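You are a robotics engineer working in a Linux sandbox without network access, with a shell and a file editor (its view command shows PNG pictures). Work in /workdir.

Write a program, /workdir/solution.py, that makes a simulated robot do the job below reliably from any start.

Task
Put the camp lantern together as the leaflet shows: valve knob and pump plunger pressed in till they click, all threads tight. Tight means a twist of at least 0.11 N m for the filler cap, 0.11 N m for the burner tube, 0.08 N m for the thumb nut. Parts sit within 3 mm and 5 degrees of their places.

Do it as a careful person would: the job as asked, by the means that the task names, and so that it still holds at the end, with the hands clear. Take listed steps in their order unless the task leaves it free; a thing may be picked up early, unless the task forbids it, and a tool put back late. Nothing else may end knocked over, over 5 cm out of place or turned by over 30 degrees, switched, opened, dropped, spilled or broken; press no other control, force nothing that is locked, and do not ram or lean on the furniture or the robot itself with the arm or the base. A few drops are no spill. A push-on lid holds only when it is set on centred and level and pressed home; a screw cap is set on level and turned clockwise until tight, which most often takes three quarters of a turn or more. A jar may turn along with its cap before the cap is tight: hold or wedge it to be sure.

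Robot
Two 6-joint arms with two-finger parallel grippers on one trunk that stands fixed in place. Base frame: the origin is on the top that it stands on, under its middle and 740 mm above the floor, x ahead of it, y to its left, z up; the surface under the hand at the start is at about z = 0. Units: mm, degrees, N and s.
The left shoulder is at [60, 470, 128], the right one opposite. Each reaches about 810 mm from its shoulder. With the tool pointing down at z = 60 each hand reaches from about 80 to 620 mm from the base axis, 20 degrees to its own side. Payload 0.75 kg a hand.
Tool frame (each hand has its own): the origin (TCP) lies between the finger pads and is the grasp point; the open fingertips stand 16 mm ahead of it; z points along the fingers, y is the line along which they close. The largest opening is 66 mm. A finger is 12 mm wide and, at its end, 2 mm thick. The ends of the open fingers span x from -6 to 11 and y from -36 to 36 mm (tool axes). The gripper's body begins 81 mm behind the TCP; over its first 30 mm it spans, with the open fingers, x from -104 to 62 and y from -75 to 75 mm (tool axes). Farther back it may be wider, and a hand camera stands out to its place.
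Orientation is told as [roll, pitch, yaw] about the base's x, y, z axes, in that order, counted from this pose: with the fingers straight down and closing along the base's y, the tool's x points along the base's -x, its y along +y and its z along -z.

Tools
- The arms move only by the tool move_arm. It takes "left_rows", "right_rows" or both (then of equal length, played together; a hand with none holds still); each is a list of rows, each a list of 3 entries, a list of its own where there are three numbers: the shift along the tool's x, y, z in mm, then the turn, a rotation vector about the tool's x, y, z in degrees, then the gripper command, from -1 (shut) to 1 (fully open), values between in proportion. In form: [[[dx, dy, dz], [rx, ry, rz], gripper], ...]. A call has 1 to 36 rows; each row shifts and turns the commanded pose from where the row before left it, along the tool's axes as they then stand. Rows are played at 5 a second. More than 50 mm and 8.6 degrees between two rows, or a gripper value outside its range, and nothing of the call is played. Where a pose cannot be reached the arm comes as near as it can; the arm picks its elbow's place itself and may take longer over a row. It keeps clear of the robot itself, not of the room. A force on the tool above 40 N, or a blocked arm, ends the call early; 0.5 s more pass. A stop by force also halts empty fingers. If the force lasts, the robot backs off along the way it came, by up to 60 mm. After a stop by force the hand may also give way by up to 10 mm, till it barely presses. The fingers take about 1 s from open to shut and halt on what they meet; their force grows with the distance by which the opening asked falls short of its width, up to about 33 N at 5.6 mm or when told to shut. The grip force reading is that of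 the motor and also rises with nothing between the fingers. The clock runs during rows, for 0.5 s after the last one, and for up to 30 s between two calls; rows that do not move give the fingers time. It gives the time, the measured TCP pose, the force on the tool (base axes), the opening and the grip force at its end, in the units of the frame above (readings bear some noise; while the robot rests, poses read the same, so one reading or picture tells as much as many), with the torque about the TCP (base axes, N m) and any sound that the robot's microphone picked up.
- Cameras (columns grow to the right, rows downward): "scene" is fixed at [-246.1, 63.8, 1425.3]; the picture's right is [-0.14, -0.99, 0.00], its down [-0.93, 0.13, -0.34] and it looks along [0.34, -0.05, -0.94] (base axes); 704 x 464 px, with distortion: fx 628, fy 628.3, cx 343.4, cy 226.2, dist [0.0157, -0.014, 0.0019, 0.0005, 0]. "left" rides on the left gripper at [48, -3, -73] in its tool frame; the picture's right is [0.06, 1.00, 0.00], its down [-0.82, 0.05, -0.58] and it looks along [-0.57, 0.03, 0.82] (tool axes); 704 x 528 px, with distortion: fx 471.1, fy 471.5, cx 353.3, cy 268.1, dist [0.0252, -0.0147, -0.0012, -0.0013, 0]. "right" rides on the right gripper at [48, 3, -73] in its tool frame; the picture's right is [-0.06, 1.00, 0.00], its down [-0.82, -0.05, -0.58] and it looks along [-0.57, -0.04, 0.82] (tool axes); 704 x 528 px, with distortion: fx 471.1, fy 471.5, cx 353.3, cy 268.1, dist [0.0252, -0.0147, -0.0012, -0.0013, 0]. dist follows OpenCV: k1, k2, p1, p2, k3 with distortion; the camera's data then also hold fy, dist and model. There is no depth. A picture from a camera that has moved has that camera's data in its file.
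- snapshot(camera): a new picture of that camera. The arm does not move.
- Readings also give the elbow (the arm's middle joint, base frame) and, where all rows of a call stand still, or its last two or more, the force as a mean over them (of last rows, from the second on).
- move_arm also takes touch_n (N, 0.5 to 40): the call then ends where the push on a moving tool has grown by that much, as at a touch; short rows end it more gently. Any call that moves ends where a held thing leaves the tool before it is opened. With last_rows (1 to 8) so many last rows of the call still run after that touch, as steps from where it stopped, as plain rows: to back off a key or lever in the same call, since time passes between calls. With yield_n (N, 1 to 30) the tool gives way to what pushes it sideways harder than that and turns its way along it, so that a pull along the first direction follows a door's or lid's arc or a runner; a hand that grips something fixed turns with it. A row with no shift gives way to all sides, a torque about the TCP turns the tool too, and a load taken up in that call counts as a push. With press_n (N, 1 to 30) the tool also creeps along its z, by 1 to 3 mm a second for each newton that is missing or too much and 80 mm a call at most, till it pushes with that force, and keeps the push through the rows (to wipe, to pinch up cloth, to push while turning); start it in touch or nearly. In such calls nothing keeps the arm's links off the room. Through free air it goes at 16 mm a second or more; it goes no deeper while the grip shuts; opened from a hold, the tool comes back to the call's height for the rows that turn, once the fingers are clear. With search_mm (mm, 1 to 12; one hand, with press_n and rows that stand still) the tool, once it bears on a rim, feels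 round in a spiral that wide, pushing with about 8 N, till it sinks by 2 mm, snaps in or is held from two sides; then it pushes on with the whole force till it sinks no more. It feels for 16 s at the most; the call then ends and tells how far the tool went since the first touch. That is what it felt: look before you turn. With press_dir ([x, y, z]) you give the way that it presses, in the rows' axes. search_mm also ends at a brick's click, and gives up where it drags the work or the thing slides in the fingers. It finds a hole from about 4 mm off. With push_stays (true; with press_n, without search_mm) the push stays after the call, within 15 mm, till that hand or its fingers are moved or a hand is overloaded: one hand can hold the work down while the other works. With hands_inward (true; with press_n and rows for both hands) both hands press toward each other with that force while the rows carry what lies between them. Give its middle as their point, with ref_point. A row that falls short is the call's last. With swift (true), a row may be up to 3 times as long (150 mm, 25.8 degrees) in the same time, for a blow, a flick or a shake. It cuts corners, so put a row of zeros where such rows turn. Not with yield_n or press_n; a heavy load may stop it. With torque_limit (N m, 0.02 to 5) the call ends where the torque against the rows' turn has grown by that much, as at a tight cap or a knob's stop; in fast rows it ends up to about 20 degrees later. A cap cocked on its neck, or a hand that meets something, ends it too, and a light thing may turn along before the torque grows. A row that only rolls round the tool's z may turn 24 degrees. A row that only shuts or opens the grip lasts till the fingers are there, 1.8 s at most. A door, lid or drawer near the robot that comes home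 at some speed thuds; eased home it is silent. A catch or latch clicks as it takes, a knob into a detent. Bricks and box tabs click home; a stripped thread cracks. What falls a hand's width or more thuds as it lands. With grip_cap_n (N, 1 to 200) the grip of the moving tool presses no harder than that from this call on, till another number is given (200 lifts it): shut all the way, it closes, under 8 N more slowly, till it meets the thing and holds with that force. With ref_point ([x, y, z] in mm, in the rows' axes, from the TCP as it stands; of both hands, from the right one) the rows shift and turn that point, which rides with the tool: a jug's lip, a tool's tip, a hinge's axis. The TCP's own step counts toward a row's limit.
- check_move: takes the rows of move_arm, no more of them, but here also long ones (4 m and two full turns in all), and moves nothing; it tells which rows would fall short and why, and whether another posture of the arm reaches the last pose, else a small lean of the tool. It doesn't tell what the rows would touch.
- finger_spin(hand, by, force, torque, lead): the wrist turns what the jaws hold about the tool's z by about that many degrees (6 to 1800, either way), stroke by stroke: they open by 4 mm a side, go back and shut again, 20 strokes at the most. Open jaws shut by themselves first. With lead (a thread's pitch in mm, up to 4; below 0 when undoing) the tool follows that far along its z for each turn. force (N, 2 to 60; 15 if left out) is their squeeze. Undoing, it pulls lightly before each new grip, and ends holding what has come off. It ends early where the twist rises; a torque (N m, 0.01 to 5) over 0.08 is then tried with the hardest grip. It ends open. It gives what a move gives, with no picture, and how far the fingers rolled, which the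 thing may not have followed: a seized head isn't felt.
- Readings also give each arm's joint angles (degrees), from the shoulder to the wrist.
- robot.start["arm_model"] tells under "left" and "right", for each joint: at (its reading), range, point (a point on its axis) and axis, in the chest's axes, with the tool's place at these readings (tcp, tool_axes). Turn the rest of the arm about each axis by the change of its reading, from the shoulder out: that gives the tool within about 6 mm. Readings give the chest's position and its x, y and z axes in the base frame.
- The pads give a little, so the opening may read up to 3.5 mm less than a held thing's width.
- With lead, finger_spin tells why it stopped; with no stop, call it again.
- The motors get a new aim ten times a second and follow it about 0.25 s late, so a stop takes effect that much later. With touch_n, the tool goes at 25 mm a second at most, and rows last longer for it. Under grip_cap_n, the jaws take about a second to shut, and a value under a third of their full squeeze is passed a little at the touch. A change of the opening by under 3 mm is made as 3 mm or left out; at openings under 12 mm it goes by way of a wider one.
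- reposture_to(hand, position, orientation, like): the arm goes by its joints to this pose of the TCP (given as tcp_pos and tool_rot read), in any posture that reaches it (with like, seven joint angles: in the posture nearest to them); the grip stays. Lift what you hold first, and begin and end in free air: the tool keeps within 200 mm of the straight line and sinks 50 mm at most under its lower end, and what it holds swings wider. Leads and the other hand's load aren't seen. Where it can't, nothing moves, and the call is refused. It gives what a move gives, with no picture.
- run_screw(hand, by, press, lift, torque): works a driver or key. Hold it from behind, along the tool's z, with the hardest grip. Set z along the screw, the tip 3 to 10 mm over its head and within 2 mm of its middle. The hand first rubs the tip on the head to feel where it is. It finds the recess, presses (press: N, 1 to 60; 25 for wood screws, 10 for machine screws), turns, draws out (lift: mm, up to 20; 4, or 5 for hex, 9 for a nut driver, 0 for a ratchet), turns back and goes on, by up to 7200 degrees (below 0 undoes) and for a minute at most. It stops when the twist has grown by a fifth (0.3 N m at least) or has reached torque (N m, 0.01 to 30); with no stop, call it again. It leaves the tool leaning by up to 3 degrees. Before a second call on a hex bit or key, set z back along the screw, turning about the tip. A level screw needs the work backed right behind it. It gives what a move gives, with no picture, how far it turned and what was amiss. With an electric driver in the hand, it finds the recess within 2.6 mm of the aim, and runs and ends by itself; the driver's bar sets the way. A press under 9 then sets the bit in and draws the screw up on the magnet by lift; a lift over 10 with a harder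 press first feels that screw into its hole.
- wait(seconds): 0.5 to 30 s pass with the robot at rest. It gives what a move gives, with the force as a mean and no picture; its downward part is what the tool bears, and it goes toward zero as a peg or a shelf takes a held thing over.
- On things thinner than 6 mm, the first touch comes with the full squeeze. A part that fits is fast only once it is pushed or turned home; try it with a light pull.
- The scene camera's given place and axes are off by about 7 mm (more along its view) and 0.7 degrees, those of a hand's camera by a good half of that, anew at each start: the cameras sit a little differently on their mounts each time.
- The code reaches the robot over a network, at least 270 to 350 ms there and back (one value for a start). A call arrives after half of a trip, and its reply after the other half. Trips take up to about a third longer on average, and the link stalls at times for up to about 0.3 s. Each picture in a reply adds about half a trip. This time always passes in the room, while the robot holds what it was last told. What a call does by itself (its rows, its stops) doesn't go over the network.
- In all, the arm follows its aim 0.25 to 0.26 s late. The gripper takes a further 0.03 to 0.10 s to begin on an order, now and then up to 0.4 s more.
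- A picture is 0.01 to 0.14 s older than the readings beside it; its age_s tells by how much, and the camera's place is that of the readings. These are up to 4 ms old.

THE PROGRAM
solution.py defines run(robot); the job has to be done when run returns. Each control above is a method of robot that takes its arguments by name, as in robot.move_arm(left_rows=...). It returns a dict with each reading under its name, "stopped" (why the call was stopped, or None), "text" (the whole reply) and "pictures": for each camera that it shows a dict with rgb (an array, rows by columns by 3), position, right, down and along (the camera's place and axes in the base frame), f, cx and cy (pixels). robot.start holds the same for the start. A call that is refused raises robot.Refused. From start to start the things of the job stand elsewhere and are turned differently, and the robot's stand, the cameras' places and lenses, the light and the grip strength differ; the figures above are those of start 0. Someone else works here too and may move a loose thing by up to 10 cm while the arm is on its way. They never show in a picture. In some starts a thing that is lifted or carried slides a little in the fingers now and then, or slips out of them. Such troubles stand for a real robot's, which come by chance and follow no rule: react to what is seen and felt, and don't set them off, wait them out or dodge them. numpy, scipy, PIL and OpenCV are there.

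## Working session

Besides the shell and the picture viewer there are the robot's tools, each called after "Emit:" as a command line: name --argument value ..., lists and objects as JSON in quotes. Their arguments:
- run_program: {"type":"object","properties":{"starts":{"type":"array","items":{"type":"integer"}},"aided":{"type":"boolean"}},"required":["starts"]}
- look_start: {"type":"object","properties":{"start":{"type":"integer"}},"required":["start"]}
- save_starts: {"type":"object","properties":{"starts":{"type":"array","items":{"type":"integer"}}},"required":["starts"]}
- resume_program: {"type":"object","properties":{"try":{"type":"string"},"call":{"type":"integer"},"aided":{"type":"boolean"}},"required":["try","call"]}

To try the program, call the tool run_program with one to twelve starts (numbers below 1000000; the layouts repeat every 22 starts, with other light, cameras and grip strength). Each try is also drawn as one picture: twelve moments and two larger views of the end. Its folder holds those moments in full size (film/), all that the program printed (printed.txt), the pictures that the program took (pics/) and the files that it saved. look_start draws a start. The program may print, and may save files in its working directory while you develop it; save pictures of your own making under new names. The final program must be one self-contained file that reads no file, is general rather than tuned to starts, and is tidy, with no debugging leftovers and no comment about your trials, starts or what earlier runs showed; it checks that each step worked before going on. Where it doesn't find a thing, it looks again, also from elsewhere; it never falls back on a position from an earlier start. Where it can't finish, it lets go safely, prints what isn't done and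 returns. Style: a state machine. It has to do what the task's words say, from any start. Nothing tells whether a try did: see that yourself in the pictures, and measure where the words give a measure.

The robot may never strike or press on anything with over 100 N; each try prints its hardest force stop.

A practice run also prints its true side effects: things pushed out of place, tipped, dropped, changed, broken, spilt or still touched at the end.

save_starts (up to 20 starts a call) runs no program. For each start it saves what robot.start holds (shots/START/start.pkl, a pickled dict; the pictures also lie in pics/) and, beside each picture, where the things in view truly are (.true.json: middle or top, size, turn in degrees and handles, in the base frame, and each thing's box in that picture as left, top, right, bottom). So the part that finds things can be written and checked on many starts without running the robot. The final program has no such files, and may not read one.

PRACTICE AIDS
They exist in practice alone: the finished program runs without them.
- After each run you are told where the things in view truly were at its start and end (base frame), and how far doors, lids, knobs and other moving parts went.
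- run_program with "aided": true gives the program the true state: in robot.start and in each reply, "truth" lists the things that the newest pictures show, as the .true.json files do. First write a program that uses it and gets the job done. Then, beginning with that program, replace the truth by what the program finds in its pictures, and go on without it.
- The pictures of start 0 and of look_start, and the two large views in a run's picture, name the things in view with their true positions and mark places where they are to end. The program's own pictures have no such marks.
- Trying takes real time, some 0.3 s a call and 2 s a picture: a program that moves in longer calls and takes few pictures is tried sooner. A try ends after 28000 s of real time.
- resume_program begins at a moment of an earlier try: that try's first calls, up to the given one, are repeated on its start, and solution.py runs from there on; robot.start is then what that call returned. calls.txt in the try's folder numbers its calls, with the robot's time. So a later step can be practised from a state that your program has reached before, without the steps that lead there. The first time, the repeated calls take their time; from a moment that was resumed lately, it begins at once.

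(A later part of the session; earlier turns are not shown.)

```bash
cd /workdir; cat src/40_view.py src/50_world.py src/60_room.py
```

```text
# --------------------------------------------------------------------- pictures

def finger_corners(opening, sign):
    """One finger's outline as its camera sees it, from the far root round the tip to the near root."""
    corners = np.array([(-24.2, 6.6, -50), (-0.7, 0, 14.83), (9.2, 0, 14.83), (9.2, 1.77, 14.83),
                        (21.3, 28.2, -45)])
    return (corners + Y * (opening / 2 - 0.08)) * [1, sign, 1]


def finger_edges(opening):
    points, directions = [], []
    for sign in (-1, 1):
        far_root, far_tip, near_tip, outer_tip, near_root = finger_corners(opening, sign)
        for start, end, shares in ((far_root, far_tip, np.linspace(0.35, 0.96, 40)),
                                   (far_tip, near_tip, np.linspace(0.15, 0.85, 14)),
                                   (outer_tip, near_root, np.linspace(0.04, 0.45, 30))):
            points.append(start + shares[:, None] * (end - start))
            directions.append(np.tile(unit(end - start), (len(shares), 1)))
    return np.vstack(points), np.vstack(directions)


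def ramp(values, low, high):
    return np.clip((values - low) / (high - low), 0, 1)


class View:
    """A hand camera's picture, with the arm's readings at that moment."""

    def __init__(self, picture, chain, opening, others=None):
        self.chain, self.opening = chain, opening
        self.joints = {**(others or {}),
                       chain: chain.solve(camera_pose(picture) @ inverse(chain.given_mount))}
        self.focal = np.array([picture["f"], picture.get("fy", picture["f"])])
        self.centre = np.array([picture["cx"], picture["cy"]])
        self.size = np.array(picture["rgb"].shape[1::-1])
        self.image = cv2.GaussianBlur(self.undistorted(picture), (0, 0), 0.8)
        self.slip = np.zeros(6)
        self.mask_fingers()
        self.grains = {}
        self.colours = self.colour_maps()

    def undistorted(self, picture):
        matrix = np.vstack([np.c_[np.diag(self.focal), self.centre], Z])
        maps = cv2.initUndistortRectifyMap(matrix, np.array(picture.get("dist", np.zeros(5))), None,
                                           matrix, tuple(self.size.tolist()), cv2.CV_32FC1)
        return cv2.remap(picture["rgb"].astype(np.float32), *maps, cv2.INTER_CUBIC,
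                         borderMode=cv2.BORDER_REPLICATE).clip(0, 255)

    def project(self, points):
        """Pixels of points that are told in the camera's frame."""
        return points[..., :2] / np.maximum(points[..., 2:], 1) * self.focal + self.centre

    def finger_outline(self):
        """Points on the fingers' outlines, their pixels and the outward normals there."""
        points, directions = finger_edges(self.opening)
        back = inverse(self.chain.mount)
        pixels = self.project(carry(back, points))
        normals = unit(self.project(carry(back, points + 0.1 * directions)) - pixels)[:, ::-1] * [-1, 1]
        return points, pixels, normals * -np.sign(points[:, 1:2])

    def mask_fingers(self):
        self.free = np.zeros(self.image.shape[:2], np.uint8)
        self.free[6:-6, 6:-6] = 1
        for sign in (-1, 1):
            outline = self.project(carry(inverse(self.chain.mount), finger_corners(self.opening, sign)))
            ends = [outline[i] + 1500 * unit(outline[i] - outline[j]) for i, j in ((4, 3), (0, 1))]
            outline = np.vstack([outline, ends]).round().astype(np.int32)
            cv2.fillPoly(self.free, [outline], 0)
            cv2.polylines(self.free, [outline], True, 0, 9)

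    def index(self, pixels):
        spots = np.clip(np.rint(pixels), 0, self.size - 1).astype(np.int32)
        return spots[..., 1] * self.size[0] + spots[..., 0]

    def shows(self, pixels):
        return self.free.ravel()[self.index(pixels)] > 0

    def grain(self, blur):
        """Edge direction at twice its angle, as a complex number that nears 1 on a clear edge."""
        if blur not in self.grains:
            level = cv2.blur(self.image.mean(2), (5, 5))[..., None] + 20
            gx, gy = (cv2.Sobel(self.image, cv2.CV_32F, dx, 1 - dx) / (8 * level) for dx in (1, 0))
            xx, xy, yy = (cv2.GaussianBlur((a * b).mean(2), (0, 0), blur)
                          for a, b in ((gx, gx), (gx, gy), (gy, gy)))
            floor = 0.008 ** 2 + 3 * np.median(xx + yy)
            self.grains[blur] = ((xx - yy + 2j * xy) / (xx + yy + floor)).astype(np.complex64).ravel()
        return self.grains[blur]

    def colour_maps(self):
        """For each colour letter, how well each pixel agrees with it, from 0 to 1."""
        logs = np.log(cv2.GaussianBlur(self.image, (0, 0), 1.0) + 8)
        warm, cool, light = logs[..., 0] - logs[..., 1], logs[..., 2] - logs[..., 1], logs[..., 1]
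        grey = (abs(warm - 0.02) < 0.12) & (abs(cool + 0.08) < 0.16) & (light > np.log(95))
        if grey.mean() > 0.03:
            warm, cool = warm - np.median(warm[grey]), cool - np.median(cool[grey])
        else:
            warm, cool = warm - 0.02, cool + 0.08
        plain = ramp(np.hypot(warm, cool), 0.25, 0.14)
        maps = {
            "G": ramp(warm, -0.06, -0.16) * ramp(cool, 0.06, -0.02),
            "L": ramp(cool, 0.1, 0.22) * ramp(warm, 0.0, -0.08) * ramp(warm, -0.65, -0.5),
            "B": ramp(cool, -0.25, -0.45) * ramp(warm, 0.6, 0.45) * ramp(warm, -0.2, -0.08),
            "R": ramp(warm, 0.45, 0.7),
            "S": plain * ramp(light, np.log(45), np.log(70)),
            "D": ramp(light, np.log(100), np.log(70)) * ramp(np.hypot(warm, cool), 0.3, 0.15),
            "O": ramp(warm, 0.02, 0.09) * ramp(cool, -0.06, -0.14) * ramp(cool, -0.6, -0.45),
            "T": ramp(warm, 0.08, 0.2) * ramp(warm, 0.8, 0.6) * ramp(cool, -0.45, -0.3),
        }
        return {letter: (255 * agreement).astype(np.uint8).ravel() for letter, agreement in maps.items()}

    def find_edges(self, pixels, normals, reach):
        """How far along each normal the likeliest edge lies, and how much it counts."""
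        steps = np.arange(-reach - 1, reach + 1.01, 0.5)
        line = pixels[:, None] + normals[:, None] * steps[:, None]
        across = normals[:, None, ::-1] * [-1, 1]
        values = sum(cv2.remap(self.image, (line + side * across).astype(np.float32), None,
                               cv2.INTER_LINEAR, borderMode=cv2.BORDER_REPLICATE)
                     for side in (-1.5, 0, 1.5)) / 3
        slope = norm(values[:, 2:] - values[:, :-2], axis=2) / np.sqrt(3)
        contrast = slope[:, 1:-1] / (values[:, 2:-2].mean(2) + 20)
        peaks = (slope[:, 1:-1] >= slope[:, :-2]) & (slope[:, 1:-1] > slope[:, 2:])
        merit = peaks * np.minimum(contrast, 0.12) * np.exp(-1.4 * (steps[2:-2] / reach) ** 2)
        rows, best = np.arange(len(pixels)), merit.argmax(1)
        a, b, c = (slope[rows, best + k] for k in range(3))
        shifts = steps[best + 2] + np.clip(0.25 * (a - c) / np.minimum(a - 2 * b + c, -1e-6), -0.5, 0.5)
        return shifts, peaks[rows, best] * ramp(contrast[rows, best], 0.01, 0.04)


class Sketch:
    """What a shape at some pose should look like in a view: edge points and coloured spots."""

    def __init__(self, view, shape, seen_at, screens=(), spacing=5.0):
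        self.view, self.seen_at = view, seen_at
        eye = inverse(seen_at)[:3, 3]
        points, directions = shape.edges(eye, spacing * norm(eye - shape.middle) / view.focal[0])
        keep = self.unscreened(points, screens)
        self.points, directions = points[keep], directions[keep]
        self.pixels = self.project(self.points)
        self.normals = unit(self.project(self.points + 0.1 * directions) - self.pixels)[:, ::-1] * [-1, 1]
        front = (unit(eye - shape.skin) * shape.normals).sum(1) > 0.3
        spots = np.flatnonzero(front & (shape.colours != "-"))
        spots = np.concatenate([[]] + [thinned(spots[shape.colours[spots] == letter], 25)
                                       for letter in sorted(set(shape.colours[spots]))]).astype(int)
        spots = spots[~shape.hides(eye, shape.skin[spots]) & self.unscreened(shape.skin[spots], screens)]
        self.spots, self.letters = shape.skin[spots], shape.colours[spots]

    def project(self, points):
        return self.view.project(carry(self.seen_at, points))

    def unscreened(self, points, screens):
        points = carry(self.seen_at, points)
        keep = points[:, 2] > 30
        for shape, seen_at in screens:
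            back = inverse(seen_at)
            keep &= ~shape.hides(back[:3, 3], carry(back, points))
        return keep

    def judge(self, move=None, most=150, blur=1.0):
        """Agreement with the picture and the share in sight, for each of some moves.

        move maps points of the shape to their pixels under each move.
        """
        view = self.view
        move = move or (lambda points: self.project(points)[None])
        some = thinned(np.arange(len(self.points)), most)
        at = view.index(move(self.points[some]))
        free = view.free.ravel()[at]
        count = free.sum(1, dtype=np.float32)
        wanted = ((self.normals[some] @ [1, -1j]) ** 2).astype(np.complex64)
        score = ((view.grain(blur)[at] * free) @ wanted).real / (count + 3)
        total, weight = 0.7 * 0.1, 0.1
        for letter in set(self.letters):
            at = view.index(move(self.spots[self.letters == letter]))
            free = view.free.ravel()[at]
            spots = free.sum(1, dtype=np.float32)
            total = total + (view.colours[letter][at] * free).sum(1) / 255 / (spots + 2)
            weight = weight + spots / (spots + 2)
        return score * np.minimum(total / weight / 0.7, 1), count / max(len(some), 1)

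    def best_shift(self, reach):
        """The shift in the picture, up to reach pixels, at which the sketch agrees best."""
        best = np.zeros(2)
        for step, span in ((max(1.0, reach / 20), reach), (1.0, max(1.0, reach / 20))):
            shifts = best + grid(span, step)
            score, share = self.judge(lambda points: self.project(points) + shifts[:, None])
            merit = score * ramp(share, 0, 0.8 * share[len(share) // 2] + 1e-6)
            best = shifts[(merit * (1 - 0.15 * (norm(shifts, axis=1) / reach) ** 2)).argmax()]
        return best


def thinned(items, most):
    return items[np.linspace(0, len(items) - 1, most).astype(int)] if len(items) > most else items


def grid(reach, step):
    line = np.arange(-int(reach / step), int(reach / step) + 1) * step
    return np.stack(np.meshgrid(line, line), -1).reshape(-1, 2)


# ------------------------------------------------------------------ world model

class Body:
    """A thing whose pose is estimated: on the table, in a hand (a Chain) or on another Body."""

    def __init__(self, name, slot):
        self.name, self.shape, self.slot = name, SHAPES[name], slot
        self.parent = self.local = None

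    @property
    def known(self):
        return self.local is not None

    @property
    def held(self):
        return isinstance(self.parent, Chain)


class World:
    """An iterated Kalman filter over the arms' errors and the poses of all things."""

    SLIP = np.array([0.25, 0.25, 0.25, 0.04, 0.04, 0.04])   # a camera's error in one view

    def __init__(self, chains):
        self.slots = {chain: slice(16 * i, 16 * i + 16) for i, chain in enumerate(chains)}
        first = 16 * len(chains)
        self.bodies = {name: Body(name, slice(first + 6 * i, first + 6 * i + 6))
                       for i, name in enumerate(SHAPES)}
        self.size = first + 6 * len(SHAPES)
        self.cov = np.diag(np.r_[np.tile(Chain.DOUBT, len(chains)), np.ones(6 * len(SHAPES))] ** 2)
        self.joints = {}

    def __getitem__(self, name):
        return self.bodies[name]

    def known(self):
        return [body for body in self.bodies.values() if body.known]

    def where(self, thing, joints=None):
        """The pose in the base frame of a body or of a chain's tool."""
        if thing is None:
            return np.eye(4)
        if isinstance(thing, Chain):
            return thing.tool((joints or self.joints)[thing])
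        return self.where(thing.parent, joints) @ thing.local

    def middle(self, body):
        return carry(self.where(body), body.shape.middle)

    def slopes(self, thing, joints):
        """How a thing moves, in the base frame, with each unknown."""
        if isinstance(thing, Body):
            out = self.slopes(thing.parent, joints)
            out[:, thing.slot] = adjoint(self.where(thing, joints) @ pose(thing.shape.middle))
            return out
        out = np.zeros((6, self.size))
        if thing is not None:
            out[:, self.slots[thing]] = thing.tool_slopes(joints[thing])
        return out

    def put(self, body, frame, doubt, parent=None):
        """Start a body anew at a pose in the base frame; doubt is told along the base's axes."""
        body.parent, body.local = parent, inverse(self.where(parent)) @ frame
        self.cov[body.slot, :] = self.cov[:, body.slot] = 0
        self.loosen(body, doubt)

    def loosen(self, body, doubt):
        back = adjoint(pose(rot=self.where(body)[:3, :3].T))
        self.cov[body.slot, body.slot] += back @ np.diag(np.square(doubt) + 1e-6) @ back.T

    def drift(self, chain):
        self.cov[self.slots[chain], self.slots[chain]] += np.diag(Chain.DRIFT ** 2)

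    def save(self):
        return ({chain: chain.errors for chain in self.slots},
                {body: (body.parent, body.local) for body in self.bodies.values()}, self.cov.copy())

    def restore(self, saved, change=None):
        errors, places, cov = saved
        change = np.zeros(self.size) if change is None else change
        for chain, slot in self.slots.items():
            chain.errors = errors[chain] + change[slot]
        for body, (body.parent, body.local) in places.items():
            if body.known:
                middle = body.shape.middle
                body.local = body.local @ pose(middle) @ motion(change[body.slot]) @ pose(-middle)
        self.cov = cov.copy()

    def camera(self, view):
        return self.where(view.chain, view.joints) @ view.chain.mount @ motion(view.slip)

    def seen_at(self, view, body):
        return inverse(self.camera(view)) @ self.where(body, view.joints)

    def seen_slopes(self, view, body):
        """How a body, or with None the fingers, moves in a view's frame with each unknown."""
        out = np.zeros((6, self.size))
        if body is not None:
            apart = self.slopes(body, view.joints) - self.slopes(view.chain, view.joints)
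            out = adjoint(inverse(self.camera(view))) @ apart
        first = self.slots[view.chain].start
        out[:, first:first + 6] -= np.eye(6)
        return out

    def screens(self, view, shape, seen_at, but=None):
        """The known things that may hide part of a shape in a view."""
        target, found = carry(seen_at, shape.middle), []
        for body in self.known():
            if body is but or body.shape.clear or body.shape.flat:
                continue
            other = self.seen_at(view, body)
            middle = carry(other, body.shape.middle)
            sizes = [np.arcsin(min(1, s.bound / norm(at))) / RAD
                     for s, at in ((shape, target), (body.shape, middle))]
            if angle_between(target, middle) < sum(sizes):
                found.append((body.shape, other))
        return found

    def sketch(self, view, body):
        """The body as it should look in a view, or None where too little of it is in sight."""
        seen_at = self.seen_at(view, body)
        if not in_front(view, body.shape, seen_at):
            return None
        sketch = Sketch(view, body.shape, seen_at, self.screens(view, body.shape, seen_at, body))
        sketch.share = view.shows(sketch.pixels).sum() / len(Sketch(view, body.shape, seen_at).pixels)
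        return sketch if view.shows(sketch.pixels).sum() >= 15 and sketch.share > 0.15 else None

    def score(self, views, body):
        """How well the views bear out a body's pose, and how much of it they show in all."""
        sketches = [sketch for sketch in (self.sketch(view, body) for view in views) if sketch]
        seen = sum(sketch.share for sketch in sketches)
        return sum(sketch.judge()[0][0] * sketch.share for sketch in sketches) / (seen + 1e-6), seen

    def pixel_doubt(self, view, body):
        middle = carry(self.seen_at(view, body), body.shape.middle)
        moves = pixel_slopes(view, np.tile(middle, (2, 1)), np.eye(2)) @ self.seen_slopes(view, body)
        return np.sqrt(np.linalg.eigvalsh(moves @ self.cov @ moves.T)[-1])

    def match_body(self, view, body, reach, search):
        sketch = self.sketch(view, body)
        if sketch is None:
            return None
        shift = 0
        if search:
            shift = sketch.best_shift(min(3 * self.pixel_doubt(view, body) + 3, 80))
        keep = view.shows(sketch.pixels + shift)
        return matched(view, body, sketch.points[keep], (sketch.pixels + shift)[keep],
                       sketch.normals[keep], reach)

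    def match_fingers(self, view, reach):
        points, pixels, normals = view.finger_outline()
        keep = ((pixels > 4) & (pixels < view.size - 5)).all(1)
        return matched(view, None, points[keep], pixels[keep], normals[keep], reach)

    def find_fingers(self, views):
        """Learn where a camera sits on its hand from the dark outline of the fingers."""
        view, chain = views[0], views[0].chain
        light = np.log(np.max([each.image.mean(2) for each in views], axis=0) + 20).ravel()
        for span, step, gap in ((14, 1.4, 7), (1.5, 0.3, 2.5)):
            points, _, normals = view.finger_outline()
            shifts = np.array(list(itertools.product(np.arange(-span, span + 0.01, step), repeat=3)))
            pixels = view.project(carry(inverse(chain.mount), points[::2]) - shifts[:, None])
            outside, inside = (light[view.index(pixels + sign * gap * normals[::2])] for sign in (1, -1))
            best = np.minimum(outside - inside, 0.6).sum(1).argmax()
            chain.errors = chain.errors + np.r_[shifts[best], np.zeros(13)]
        self.fit(views, [None], (5, 3, 2, 2), search=False)
        for view in views:
            view.mask_fingers()

    def fit(self, views, bodies, reaches=(6, 4, 2.5, 2), search=True):
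        """Update all estimates from the edges of some bodies (None: the fingers) in some views."""
        saved = self.save()
        prior = np.diag(np.r_[np.zeros(self.size), np.tile(self.SLIP ** -2, len(views))])
        prior[:self.size, :self.size] = np.linalg.inv(self.cov)
        change = np.r_[np.zeros(self.size), np.concatenate([view.slip for view in views])]
        information = prior
        for reach in reaches:
            matches = [self.match_body(view, body, reach, search) if body else
                       self.match_fingers(view, reach) for view in views for body in bodies]
            for softness in ((30, 8, 3, 1.5) if search else (2, 1)):
                information, pull = prior.copy(), prior @ change
                for match in filter(None, matches):
                    slopes = np.zeros((6, len(change)))
                    slopes[:, :self.size] = self.seen_slopes(match.view, match.body)
                    if match.body and match.body.parent is not match.view.chain:
                        first = self.size + 6 * views.index(match.view)
                        slopes[:, first:first + 6] = -np.eye(6)
                    seen_at = (self.seen_at(match.view, match.body) if match.body else
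                               inverse(match.view.chain.mount))
                    weight, force = match.equations(seen_at, softness * max(0.6, reach / 4))
                    information += slopes.T @ weight @ slopes
                    pull += slopes.T @ force
                change = change - np.linalg.solve(information, pull)
                self.restore(saved, change)
                for view, slip in zip(views, change[self.size:].reshape(-1, 6)):
                    view.slip = slip
            search = False
        cov = np.linalg.inv(information)[:self.size, :self.size]
        self.cov = (cov + cov.T) / 2


@dataclass
class Match:
    """Points of a body's edges and the picture's edges that they belong to."""
    view: View
    body: Body
    points: np.ndarray
    targets: np.ndarray
    normals: np.ndarray
    weights: np.ndarray

    def equations(self, seen_at, softness):
        points = carry(seen_at, self.points)
        misses = ((self.view.project(points) - self.targets) * self.normals).sum(1)
        weights = self.weights / (1 + (misses / softness) ** 2) ** 2
        weights *= 3 * min(1, 60 / len(points))     # neighbours err together
        slopes = pixel_slopes(self.view, points, self.normals)
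        return slopes.T @ (slopes * weights[:, None]), slopes.T @ (weights * misses)


def matched(view, body, points, pixels, normals, reach):
    if len(points) < 10:
        return None
    shifts, weights = view.find_edges(pixels, normals, reach)
    return Match(view, body, points, pixels + normals * shifts[:, None], normals, weights)


def pixel_slopes(view, points, normals):
    """How far pixels move along their normals with a small motion told in the camera's frame."""
    along = np.c_[normals, -(normals * points[:, :2]).sum(1) / points[:, 2]] * view.focal[0] / points[:, 2:]
    return np.c_[along, np.cross(points, along) * RAD]


def in_front(view, shape, seen_at, extra=0.0):
    middle = carry(seen_at, shape.middle)
    margin = (shape.bound + extra) * view.focal[0] / max(middle[2], 1)
    return middle[2] > 30 and (abs(view.project(middle) - view.size / 2) < view.size / 2 + margin).all()


# -------------------------------------------------------------------- free space

# The hand behind its fingers, as boxes (low corner, high corner) in the tool's frame.
HAND_BOXES = np.array([[(-30, -76, -112), (30, 76, -77)],        # rail
                       [(-42, -42, -235), (42, 42, -100)],       # motor and wrist
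                       [(-120, -38, -160), (-30, 38, -102)],     # large camera
                       [(30, -16, -106), (62, 16, -72)]])        # small camera
HAND_CORNERS = np.array([corner for box in HAND_BOXES for corner in itertools.product(*box.T)], float)


def hand_distance(points, opening):
    """A lower bound on the distance from the hand, for points told in the tool's frame."""
    x, y, z = np.ascontiguousarray(points.T)
    outward, behind = abs(y) - opening / 2, 16 - z
    gaps = np.maximum.reduce([-outward, -behind, behind - 100, outward - np.minimum(3 + 0.32 * behind, 21),
                              abs(x - 1) - np.minimum(7 + 0.27 * behind, 27)])
    for middle, half in zip(HAND_BOXES.mean(1), np.ptp(HAND_BOXES, axis=1) / 2):
        gaps = np.minimum(gaps, np.maximum.reduce([abs(at - m) - h for at, m, h in zip((x, y, z), middle, half)]))
    return gaps


def hand_corners(opening):
    fingers = [(x, sign * (opening / 2 + y), z) for sign in (-1, 1)
               for x, y, z in ((-6, 1, 16), (9, 1, 16), (-26, 21, -50), (26, 21, -50))]
    return np.vstack([fingers, HAND_CORNERS])


def hand_skin(opening):
    """Points spread over the hand, in the tool's frame."""
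    fingers = [(1 + x * min(7 + 0.27 * back, 27), sign * (opening / 2 + y * min(3 + 0.32 * back, 21)), 16 - back)
               for back in range(0, 95, 5) for x in (-1, 0, 1) for y in (0, 1) for sign in (-1, 1)]
    boxes = [list(itertools.product(*(np.linspace(a, b, 2 + int((b - a) / 25)) for a, b in box.T)))
             for box in HAND_BOXES]
    return np.vstack([fingers, *boxes])


class Room:
    """What a hand has to keep clear of, as the world model has it now."""

    AMPLE = 25.0

    def __init__(self, world, close_to=(), without=(), extra=np.zeros((0, 3))):
        standing = [body for body in world.known() if not body.held and body not in without]
        clouds = [np.c_[carry(world.where(body), body.shape.hull),
                        np.full(len(body.shape.hull), 0 if body in close_to else 3)]
                  for body in standing if not body.shape.flat]
        cloud = np.vstack([np.c_[extra, np.full(len(extra), 2)], *clouds])
        cloud = cloud[np.argsort(cloud[:, 2])]
        self.cloud, self.margins = cloud[:, :3].copy(), cloud[:, 3]
        self.boards = [(inverse(world.where(body)), body.shape) for body in standing if body.shape.flat]
        self.posts = np.array([(0, 0)] + [chain.shoulder[:2] for chain in world.slots])
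        # The leaflet leans back from behind the green board and the parts that lie round it.
        behind = [world.middle(body)[0] + (170 if body.shape.flat else 18)
                  for body in world.known() if not body.held and world.middle(body)[1] > -60]
        self.leaflet_foot = max(behind + [420])

    def floor(self, spots):
        """The height of what a thing would stand on at each of some spots."""
        return np.max([np.zeros(len(spots))] + [
            shape.height * (shape.rim_distance(carry(back, np.c_[spots, np.zeros(len(spots))])) < 0)
            for back, shape in self.boards], axis=0)

    def furniture_distance(self, points):
        x, y, z = points.T
        leaflet = np.max([(self.leaflet_foot - x) * 0.94 + z * 0.34, -130 - y, z - 290], axis=0)
        posts = norm(points[:, None, :2] - self.posts, axis=2) - 75
        boards = [shape.distance(carry(back, points)).min() for back, shape in self.boards
                  if z.min() < shape.height + self.AMPLE]
        return min(z.min(), leaflet.min(), posts.min(), y.min() + 610, self.AMPLE, *boards)

    def clearance(self, tool, opening, held=None):
        """How far the hand at a pose, and what it holds, is from touching anything."""
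        corners = hand_corners(opening)
        if held is not None:
            corners = np.vstack([corners, carry(held.local, thinned(held.shape.hull, 80))])
        corners = carry(tool, corners)
        low, high = corners.min(0) - self.AMPLE, corners.max(0) + self.AMPLE
        first = np.searchsorted(self.cloud[:, 2], low[2])
        x, y, _ = self.cloud[first:].T
        near = first + np.flatnonzero((x > low[0]) & (x < high[0]) & (y > low[1]) & (y < high[1]))
        gap = self.furniture_distance(corners)
        if len(near):
            points = carry(inverse(tool), self.cloud[near])
            gap = min(gap, (hand_distance(points, opening) - self.margins[near]).min())
            if held is not None:
                gap = min(gap, held.shape.outer_distance(carry(inverse(held.local), points)).min())
        return gap
```

```bash
cd /workdir; cat src/70_arm.py; 
```

```text
# -------------------------------------------------------------------------- arms

class Trouble(Exception):
    """Something did not go as planned; the job lets go safely, looks again and retries."""


class Arm:
    """Moves one arm to true poses and takes its pictures."""

    OPEN = 66.0
    # How far a joint's command has to lead its reading before friction lets it move down or up.
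    SLACK = np.array([[-0.25, -2.1, -0.8, -0.25, -0.25, -0.3], [0.25, -0.25, 0.1, 0.25, 0.35, 0.3]])
    RELUCTANCE = np.array([1.5, 5, 2, 1, 1, 0.2])      # fine moves spare the joints with much slack

    def __init__(self, robot, world, chain):
        self.robot, self.world, self.chain, self.side = robot, world, chain, chain.side
        self.world.joints[chain] = chain.solve(read_pose(robot.start, self.side))
        self.aim = self.joints + self.SLACK.mean(0)
        self.asked = self.opening = self.OPEN
        self.twist, self.drag = 0.0, [0.05]
        self.squeeze, self.other, self.heard, self.touching = 200, None, [], False
        own = np.sign(chain.shoulder[1])
        self.park = chain.solve(hand_pose([250, own * 370, 290], yaw=-own * 30, pitch=-15))

    @property
    def joints(self):
        return self.world.joints[self.chain]

    @property
    def lead(self):
        return self.aim - self.joints

    @property
    def tool(self):
        return self.world.where(self.chain)

    @property
    def held(self):
        return next((body for body in self.world.known() if body.parent is self.chain), None)

    def order(self, control, **arguments):
        """Call one of the robot's controls and take in its readings."""
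        try:
            reply = getattr(self.robot, control)(**arguments)
        except self.robot.Refused as refusal:
            raise Trouble(f"the robot refused a call: {refusal}") from refusal
        self.world.joints = {chain: chain.solve(read_pose(reply, chain.side), stretch=True)
                             for chain in self.world.slots}
        self.opening = reply[self.side + "_gripper_width"]
        self.twist = read_pose(reply, self.side)[:3, 2] @ -np.array(reply[self.side + "_ft_torque"])
        self.heard += re.findall(r"heard: (.*)", reply["text"])
        if "commanded pose is now the measured one" in reply["text"]:
            self.aim = self.joints
        return reply

    def play(self, steps, **options):
        """Play rows that are given as steps along the tool's axes, with the present grip."""
        grip = float(np.clip(self.asked / 33 - 1, -1, 1))
        rows = [[step[:3].tolist(), step[3:].tolist(), grip] for step in steps]
        return self.order("move_arm", **{self.side + "_rows": rows}, grip_cap_n=self.squeeze, **options)

    def rest(self, rows, **options):
        return self.play([np.zeros(6)] * rows, **options)

    def command(self, aims, rest=0):
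        """Take the motors' command through some joint angles."""
        for first in range(0, len(aims), 32):
            before, some = self.joints, aims[first:first + 32]
            poses = [self.chain.links(aim)[0] for aim in [self.aim, *some]]
            steps = [step_of(inverse(a) @ b) for a, b in zip(poses, poses[1:])]
            self.aim = some[-1]
            reply = self.play(steps + [np.zeros(6)] * rest * (first + 32 >= len(aims)))
            if reply["stopped"] or abs(self.lead).max() > 7:
                self.aim, self.touching = self.joints + np.clip(self.lead, *self.SLACK), False
                raise Trouble(f"the {self.side} arm fell short: {reply['stopped'] or 'out of reach'}")
            if not self.touching:
                # The command cannot be read, but a joint that has just moved far trails it by a known lead.
                moved, last = self.joints - before, some[-1] - some[-min(4, len(some))]
                sliding = (abs(moved) > 2) & (moved * last > 0) & (abs(last) > 0.5)
                self.aim = self.joints + np.where(sliding, np.where(moved > 0, self.SLACK[1], self.SLACK[0]),
                                                  np.clip(self.lead, *self.SLACK))

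    def follow(self, waypoints, speed=1.0, rest=0):
        """Go through joint waypoints, easing in and out, and ahead of friction."""
        corners = np.array([self.joints, *waypoints])
        marks = np.linspace(0, len(waypoints), 8 * len(waypoints) + 1)
        fine = along(np.arange(len(corners)), corners, marks)
        poses = [self.chain.links(joints)[0] for joints in fine]
        steps = np.array([step_of(inverse(a) @ b) for a, b in zip(poses, poses[1:])])
        effort = np.r_[0, np.cumsum(np.maximum(norm(steps[:, :3], axis=1) / 36,
                                               norm(steps[:, 3:], axis=1) / 7) + 1e-6)] / speed
        pace = [min(1, 0.35 * k, 0.35 * (count + 1 - k))
                for count in [int(np.ceil(effort[-1])) + 2] for k in range(1, count + 1)]
        path = along(effort, fine, np.cumsum(pace) / sum(pace) * effort[-1])
        aims, lead = [], self.lead
        for change, joints in zip(np.diff([self.joints, *path], axis=0), path):
            lead = np.clip(lead + np.clip(4 * np.ptp(self.SLACK, axis=0) * change, -0.8, 0.8), *self.SLACK)
            aims.append(joints + lead)
        self.command(aims, rest)
        self.world.drift(self.chain)

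    def joints_for(self, tool):
        joints = self.chain.joints_for(tool, margin=1.5)
        if joints is None:
            raise Trouble(f"the {self.side} arm cannot reach a pose")
        return joints

    def slide(self, tool, speed=0.5, rest=1):
        """Move the tool along a straight line."""
        start = self.tool
        step = step_of(inverse(start) @ tool)
        count = 1 + int(norm(step[:3]) / 15)
        self.follow([self.joints_for(start @ motion(step * k / count)) for k in range(1, count + 1)],
                    speed, rest)

    def settle(self, tool, point=(0, 0, 0), within=0.8, tries=8):
        """Nudge the joints through their slack till a point of the tool is in place."""
        weights = np.array([2, 2, 0.7, 2, 2, 0.7]) * ([1, 1, 0, 1, 1, 1] if self.touching else 1)
        for _ in range(tries):
            here = carry(self.tool, point)
            miss = np.r_[carry(tool, point) - here, step_of(tool @ inverse(self.tool))[3:]]
            if (norm(miss[:2]) < within and abs(miss[2]) < 1 + 2 * within
                    and norm(miss[3:] * [1, 1, 0.5]) < 0.5 + within):
                return
            slopes = (adjoint(pose(-here)) @ self.chain.tool_slopes(self.joints)[:, 6:12]) * weights[:, None]
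            short = np.linalg.solve(slopes.T @ slopes + np.diag(self.RELUCTANCE ** 2), slopes.T @ (miss * weights))
            slack = np.where(short > 0, self.SLACK[1], self.SLACK[0]) - self.lead
            step = 0.9 * short + 0.55 * slack * ramp(abs(short), 0.02, 0.14) * (not self.touching)
            self.command([self.aim + step / 2, self.aim + step])

    def route(self, goal, room):
        """Joint waypoints to a goal, raised at the shoulder as far as needed to stay clear."""
        @functools.cache
        def stretch(a, b):
            count = 2 + int(abs(np.subtract(b, a) * [1, 1, 1, 0.5, 0.5, 0.3]).max() / 2)
            return min(room.clearance(self.chain.tool(joints), self.opening, self.held)
                       for joints in np.linspace(a, b, count))

        def clearance(*corners):
            return min(stretch(tuple(a), tuple(b)) for a, b in zip(corners, corners[1:]))

        def raised(joints, by):
            return np.maximum(joints - [0, by, 0, 0, 0, 0], self.chain.low + 6)

        enough = min(22, 0.8 * clearance(self.joints, self.joints), 0.8 * clearance(goal, goal))
        tried = []
        for up, down in sorted(itertools.product((0, 5, 11, 19, 30), repeat=2), key=sum):
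            waypoints = [raised(self.joints, up), raised(goal, down), goal]
            tried.append((clearance(self.joints, *waypoints), len(tried), waypoints))
            if tried[-1][0] >= min(enough, enough / 0.8 - 1):
                return waypoints
        best, _, waypoints = max(tried)
        if best < min(3, 2 * enough):
            raise Trouble(f"no clear way for the {self.side} arm")
        return waypoints

    def skin(self):
        return carry(self.tool, hand_skin(self.opening))

    def travel(self, goal, rest=1):
        if abs(goal - self.joints).max() > 2.5:
            room = Room(self.world, extra=self.other.skin())
            self.follow(self.route(goal, room), 0.7 if self.held else 1.0, rest)

    def set_fingers(self, opening, squeeze=200):
        self.asked, self.squeeze = opening, squeeze
        self.rest(3)

    def lower(self, shift, speed=0.1):
        """Shift the hand where it may come to bear; the soft joints keep the push small."""
        self.touching = True
        self.slide(pose(shift) @ self.tool, speed)

    def press(self, force, seconds=1.6, roll=0.0, **options):
        """Creep straight down till the push has grown to force, rolling the wrist meanwhile."""
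        links, rows = self.chain.links, round(5 * seconds)
        lower = self.joints_for(pose(-Z * 5) @ self.tool) - self.joints
        down = Z if roll else unit((inverse(links(self.aim)[0]) @ links(self.aim + lower)[0])[:3, 3])
        self.aim, self.touching = None, True
        reply = self.play([np.r_[0, 0, 0, 0, 0, roll / rows]] * rows, press_n=force, press_dir=down.tolist(),
                          **options)
        if self.aim is None:
            self.aim = self.joints + self.SLACK.mean(0) + [0, 0.9, 0, 0, 0, 0] + lower * force / 3.5
        return reply

    def ease(self):
        """Take back the push that stays after bearing on something."""
        if self.touching:
            self.command([self.joints + self.SLACK.mean(0)])
        self.touching = False

    def roll_to(self, angle):
        by = angle - self.joints[5]
        count = 1 + int(abs(by) / 22)
        self.command([self.aim + np.r_[np.zeros(5), by * k / count] for k in range(1, count + 1)])
        self.drag.append(abs(self.twist))

    def look(self):
        picture = self.robot.snapshot(camera=self.side)["pictures"][self.side]
        return View(picture, self.chain, self.opening, self.world.joints)


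def along(marks, rows, wanted):
    """Rows interpolated at other marks."""
    return np.array([np.interp(wanted, marks, column) for column in rows.T]).T
```

```bash
cd /workdir; cat src/80_plan.py
```

```text
# ---------------------------------------------------------------------- planning

@dataclass
class Part:
    """How a part is handled. Places are told in the tank's frame."""
    name: str
    seat: tuple             # where its origin ends up
    gate: float             # the height of its origin where it starts to be a close fit
    grips: tuple            # (height, width, distance from the axis) of each place to hold it
    side_grips: tuple = ()  # the same for taking it up when it lies
    squeeze: float = 200
    clicks: bool = False
    twist: float = 0.0      # N m to which its thread is tightened


TANK = Part("tank", (0, 0, 0), 0, ((94, 18, 0),))
LEAFLET = [
    Part("pump plunger", (*PUMP_HOLE, 15.5), 70, ((69, 22, 0),), ((32, 6, 0), (21, 6, 0), (6, 14, 0), (63, 22, 0)), clicks=True),
    Part("valve knob", (*VALVE_STEM, 70), 84, ((13, 26, 0),), ((9, 26, 0),), clicks=True),
    Part("filler cap", (*FILLER_NECK, 70.5), 83, ((13, 30, 0),), ((8, 30, 0),), twist=0.11),
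    Part("steel collar", (0, 0, 70), 77, ((34, 56, 0),), ((18, 56, 0),), squeeze=15),
    Part("burner pan", (0, 0, 112), 140, ((13.5, 28, 0),)),
    Part("burner tube", (0, 0, 126), 140, ((72, 14, 0),), ((10, 24, 0), (38, 14, 0)), twist=0.11),
    Part("mesh mantle", (0, 0, 146), 212, ((34, 34, 0),), ((15, 34, 0), (22, 34, 0)), squeeze=6),
    Part("lantern globe", (0, 0, 116), 121, ((93, 3, 42.5), (93, 3, -42.5))),
    Part("globe guard", (0, 0, 116), 124, ((95, 3.3, 49.3), (95, 3.3, -49.3))),
    Part("lantern hood", (0, 0, 216), 256, ((22, 52, 0),)),
    Part("thumb nut", (0, 0, 241), 256, ((12, 24, 0),), ((8, 24, 0),), twist=0.08),
]
SPINS = np.array([turn(Z * spin) for spin in range(0, 360, 15)])


@dataclass
class Hold:
    """A way to hold a part: the tool's pose in the part's frame."""
    frame: np.ndarray
    width: float
    cost: float = 0.0

    @property
    def opening(self):
        return min(max(self.width + 12, 20), Arm.OPEN)


@dataclass
class Stance:
    """A tool pose at which a part is taken or left, with the ways in and out of it."""
    tool: np.ndarray
    raised: np.ndarray
    backed: np.ndarray
    cost: float


@dataclass
class Leg:
    """One carry: to the part's seat, to a rest, or to the other hand."""
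    part: Part
    arm: Arm
    hold: Hold
    cost: float
    rest: np.ndarray = None
    onward: "Leg" = None


def tilt_of(frame):
    return angle_between(frame[:3, 2], Z)


def levelled(frame):
    """The same pose of a round part, spun about its axis till its y is level."""
    return frame @ turn(Z * np.arctan2(frame[2, 1], frame[2, 0]) / RAD)


@functools.cache
def on_its_side(shape):
    """A shape lying at the origin, tipped so that it rests on both of its ends."""
    def lifted(tilt):
        frame = turn(Y * tilt) @ pose(-shape.middle)
        return pose(-Z * carry(frame, shape.hull)[:, 2].min()) @ frame
    return min(map(lifted, range(80, 101)), key=lambda frame: carry(frame, shape.middle)[2])


def lying_pose(shape, spot, heading):
    return pose(spot) @ turn(Z * heading) @ on_its_side(shape)


def upturned_pose(shape, spot):
    return pose(spot + Z * shape.height) @ turn(X * 180)


def strain(joints):
    """How awkward a posture is."""
    return (max(0, 55 - joints[2]) / 12 + max(0, joints[4] - 108) / 8 + max(0, 40 - joints[4]) / 8
            + abs(joints[3]) / 60 + (joints[5] / 110) ** 2 + max(0, abs(joints[5]) - 140) / 8)


def holds(grips, leans, upright=0):
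    """Holds at some grips with the tool leaning from the part's axis, the best first."""
    found = [Hold(pose((0, offset, height)) @ turn(Y * (180 + lean)) @ pose(-Z * ahead), width,
                  abs(abs(lean) - upright) / 8 + (ahead - 7) / 3 + rank / 2)
             for rank, (height, width, offset) in enumerate(grips) for lean in leans for ahead in (7, 11)
             if not offset or (abs(lean) <= 30 and ahead == 7)]
    return sorted(found, key=lambda hold: hold.cost)


def cheapest(options):
    return min(filter(None, options), key=lambda option: option.cost, default=None)


class Planner:
    """Chooses arms, holds and resting places by reach and free space.

    With spare = 1 it leaves room for what will turn out differently; with 0 it takes what works.
    """

    LEANS = (0, -15, 15, -30, 30, -45, 45)
    SIDE_LEANS = [sign * lean for lean in (90, 105, 75, 120, 60, 135, 180) for sign in (-1, 1)]

    def __init__(self, world, arms, spare):
        self.world, self.arms, self.spare = world, arms, spare
        self.tank = world["tank"]

    def lantern(self):
        return [self.tank] + [body for body in self.world.known() if body.parent is self.tank]

    def stack_top(self):
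        return max(self.world.middle(body)[2] + body.shape.height / 2 for body in self.lantern())

    def seat(self, part, height=None):
        x, y, z = part.seat
        return self.world.where(self.tank) @ pose((x, y, z if height is None else height))

    def stance(self, arm, body, frame, hold, room, rise=30, back=55, near=None):
        """The best spin of a hold about a part's axis, or None where none is in reach and clear."""
        own = carry(inverse(hold.frame), body.shape.hull)
        if hand_distance(own, hold.opening).min() < self.spare - 0.5:
            return None
        back = max(back, 24 - own[:, 2].min())
        tools, reachable = levelled(frame) @ SPINS @ hold.frame, []
        for tool in tools[(tools[:, 2, 2] < 0.2) & (abs(tools[:, 2, 1]) < 0.9)]:
            stance = Stance(tool, pose(Z * rise) @ tool, tool @ pose(-Z * back), 0)
            postures = list(itertools.takewhile(lambda joints: joints is not None, (
                arm.chain.joints_for(each, 2 + 2 * self.spare) for each in (stance.raised, stance.backed, tool))))
            if len(postures) == 3 and np.ptp(postures, axis=0).max() < 60:
                stance.cost = max(map(strain, postures)) + 4 * abs(tool[2, 1]) + 2 * (1 + tool[2, 2])
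                stance.cost += 0 if near is None else angle_between(tool[:3, 1], near[:3, 1]) / 10
                reachable.append(stance)
        best = None
        for stance in sorted(reachable, key=lambda each: each.cost):
            if best and stance.cost > best.cost:
                break
            gaps = list(itertools.takewhile(lambda gap: gap > 2 * self.spare - 1.5, (
                room.clearance(tool, hold.opening) for tool in (
                    stance.tool, stance.tool @ pose(-Z * 12), stance.tool @ pose(-Z * 30), stance.backed,
                    pose(Z * rise / 2) @ stance.tool, stance.raised))))
            if len(gaps) == 6:
                stance.cost += (8 - min(gaps[0], 8)) / 6 + (14 - min(gaps[1:] + [14])) / 4
                best = cheapest([best, stance])
        return best

    def release_height(self, part, hold):
        """Parts are held down to their seat, but no finger fits between guard and globe."""
        if part.name != "globe guard":
            return part.seat[2]
        fingertips = carry(hold.frame, hand_corners(hold.opening)[:8])[:, 2].min()
        return self.world.middle(self.world["lantern globe"])[2] + 52.5 - fingertips

    def seating(self, arm, part, hold, room=None):
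        body, seat = self.world[part.name], self.seat(part, self.release_height(part, hold))
        top = part.gate if any(part.seat[:2]) else self.stack_top()
        tool = seat @ hold.frame
        room = room or Room(self.world, close_to=self.lantern(), without=[body])
        return self.stance(arm, body, seat, hold, room, top + 7 - seat[2, 3],
                           max(26, (top + 22 - tool[2, 3]) * min(1, 1 + 4 * (-tool[2, 2] - 1))))

    def seatings(self, part):
        """The legs that would seat a part if it could be taken that way, the best first."""
        room = Room(self.world, close_to=self.lantern(), without=[self.world[part.name]])
        return sorted((Leg(part, arm, hold, 1.5 * hold.cost + stance.cost)
                       for hold in holds(part.grips, (0,) if part.twist or part.clicks else self.LEANS)
                       for arm in self.arms for stance in [self.seating(arm, part, hold, room)] if stance),
                      key=lambda leg: leg.cost)

    def direct(self, body, frame, seatings, room):
        """The best leg that takes a part from a pose to its seat, or None."""
        best = None
        for leg in seatings:
            if best is None or leg.cost < best.cost:
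                taking = self.stance(leg.arm, body, frame, leg.hold, room)
                best = cheapest([best, taking and replace(leg, cost=leg.cost + taking.cost)])
        return best

    def takings(self, part, room):
        """The ways to take a part from where it is, the best first."""
        body = self.world[part.name]
        frame = self.world.where(body)
        some_holds = (holds(part.side_grips, self.SIDE_LEANS, 90) if tilt_of(frame) > 50 else
                      holds(part.grips, self.LEANS))
        return sorted((Leg(part, arm, hold, hold.cost + stance.cost) for hold in some_holds for arm in self.arms
                       for stance in [self.stance(arm, body, frame, hold, room)] if stance),
                      key=lambda leg: leg.cost)

    def shifting(self, body, takings, rest, room):
        """The best of some takings that can also leave the part at a rest, or None."""
        best = None
        for leg in takings:
            if best is None or leg.cost < best.cost:
                leaving = self.stance(leg.arm, body, rest, leg.hold, room)
                best = cheapest([best, leaving and replace(leg, cost=leg.cost + leaving.cost, rest=rest)])
        return best

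    def rests(self, body, size, cost_of, count, room):
        """Free, flat spots for something of a size, the cheapest by cost_of(spots, free) first."""
        spots = grid(230, 5) + (290, 20)
        free = cKDTree(room.cloud[:, :2]).query(spots)[0] - size
        level = np.min([abs(shape.rim_distance(carry(back, np.c_[spots, 0 * free])))
                        for back, shape in room.boards], axis=0)
        usable = (free > 10) & (level > size + 4) & (norm(spots, axis=1) > 190 + size / 3)
        spots, found = spots[usable][np.argsort(cost_of(spots, free)[usable])], []
        while len(spots) and len(found) < count:
            found.append(np.r_[spots[0], room.floor(spots[:1])])
            spots = spots[norm(spots - spots[0], axis=1) > 35]
        return found

    def for_both(self, spots, free):
        right, left = (norm(spots - arm.chain.shoulder[:2], axis=1) for arm in self.arms)
        return np.maximum(right, 490) + np.maximum(left, 520) - np.minimum(free, 60)

    def meeting(self, body, giving, taking):
        """The giver's and the taker's stances for a hand-over in the air, or None."""
        room, best = Room(self.world, without=[body]), None
        side = np.sign(taking.arm.chain.shoulder[1])
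        for spot, tilt, heading in itertools.product(((300, 0, 250), (280, -side * 50, 280), (270, side * 40, 290)),
                                                     (40, 20, 60, 80), (115, 90, 140)):
            frame = pose(spot) @ turn(Z * side * heading) @ turn(Y * tilt) @ pose(-body.shape.middle)
            giver = self.stance(giving.arm, body, frame, giving.hold, room, 0)
            if giver and (best is None or giver.cost < best.cost):
                hand = carry(giver.tool, hand_skin(giving.hold.width))
                taker = self.stance(taking.arm, body, frame, taking.hold,
                                    Room(self.world, without=[body], extra=hand), 0)
                if taker and (best is None or giver.cost + taker.cost < best.cost):
                    best = Stance(giver.tool, None, giver.backed, giver.cost + taker.cost)
            if best and best.cost < 9:
                break
        return best

    def next_leg(self, part, without=()):
        """The first leg of the easiest way to get a part to its seat, or None."""
        body, seatings = self.world[part.name], self.seatings(part)
        room = Room(self.world, without=[body, *without])
        way = self.from_lying if tilt_of(self.world.where(body)) > 50 else self.from_standing
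        return way(part, body, seatings, room)

    def clearing(self, part, others):
        """A leg that sets aside one of some loose parts that block a part, or None."""
        world, spot = self.world, self.world.middle(self.world[part.name])
        near = sorted((other for other in others if world[other.name].known),
                      key=lambda other: norm(world.middle(world[other.name])[:2] - spot[:2])
                      - world[other.name].shape.bound)[:3]
        for blockers in [[other] for other in near] + [near[:2], near]:
            if blockers and self.next_leg(part, [world[other.name] for other in blockers]):
                for other in blockers:
                    leg = self.setting_aside(other, self.takings(other, Room(world, without=[world[other.name]])))
                    if leg:
                        return leg
        return None

    def setting_aside(self, part, takings):
        """The best of some takings that leaves a part, as it stands or lies, on a roomy spot."""
        body = self.world[part.name]
        frame, room = self.world.where(body), Room(self.world, without=[body])

        def cost_of(spots, free):
            away = norm(spots - frame[:2, 3], axis=1)
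            return (np.maximum(norm(spots - takings[0].arm.chain.shoulder[:2], axis=1), 470)
                    - np.minimum(free, 80) + 0.15 * away - 0.6 * np.minimum(away, 100))

        lying = 50 < tilt_of(frame) < 130
        for spot in self.rests(body, body.shape.bound if lying else body.shape.radius, cost_of, 6, room) if takings else ():
            if lying:
                rests = [lying_pose(body.shape, spot, heading) for heading in (90, 0, 180, 270)]
            else:
                rests = [pose(spot) if tilt_of(frame) < 90 else upturned_pose(body.shape, spot)]
            leg = cheapest(self.shifting(body, takings, rest, room) for rest in rests)
            if leg:
                return leg
        return None

    def from_standing(self, part, body, seatings, room):
        best, takings = self.direct(body, self.world.where(body), seatings, room), None
        for count, spot in enumerate(self.rests(body, body.shape.radius, self.for_both, 12, room)):
            if best and best.cost < 10 + count:
                break
            takings = takings or self.takings(part, room)
            second = self.direct(body, pose(spot), seatings, room)
            first = second and self.shifting(body, takings, pose(spot), room)
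            if first:
                first.cost += 5 + second.cost
                best = cheapest([best, first])
        return best

    def from_lying(self, part, body, seatings, room):
        takings = self.takings(part, room)
        best = None
        for leg in takings[:6]:
            onward = cheapest(other for other in seatings if other.arm is not leg.arm)
            if onward and (best is None or leg.cost + onward.cost + 6 < best.cost):
                meeting = self.meeting(body, leg, onward)
                best = cheapest([best, meeting and replace(leg, cost=leg.cost + onward.cost + meeting.cost,
                                                           onward=onward)])
        if best is None:
            rests = (lying_pose(body.shape, spot, heading) for heading in (90, 0, 180, 270)
                     for spot in self.rests(body, body.shape.bound, self.for_both, 4, room))
            best = next(filter(None, (self.shifting(body, takings, rest, room) for rest in rests)), None)
        return best

    def station(self):
        """The leg that brings the tank within the right arm's reach, or None if it is there."""
        shoulder, frame = self.arms[0].chain.shoulder[:2], self.world.where(self.tank)
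        reach = norm(frame[:2, 3] - shoulder)
        if reach < 468:
            return None
        room = Room(self.world, without=[self.tank])
        takings = self.takings(TANK, room)

        def cost_of(spots, free):
            return (2 * np.maximum(norm(spots - shoulder, axis=1), 440) - np.minimum(free, 40)
                    + 0.8 * norm(spots - frame[:2, 3], axis=1))

        for spot in self.rests(self.tank, self.tank.shape.radius, cost_of, 5, room):
            leg = self.shifting(self.tank, takings, pose(spot, frame[:3, :3]), room)
            if leg and norm(spot[:2] - shoulder) < reach - 10:
                return leg
        return None
```

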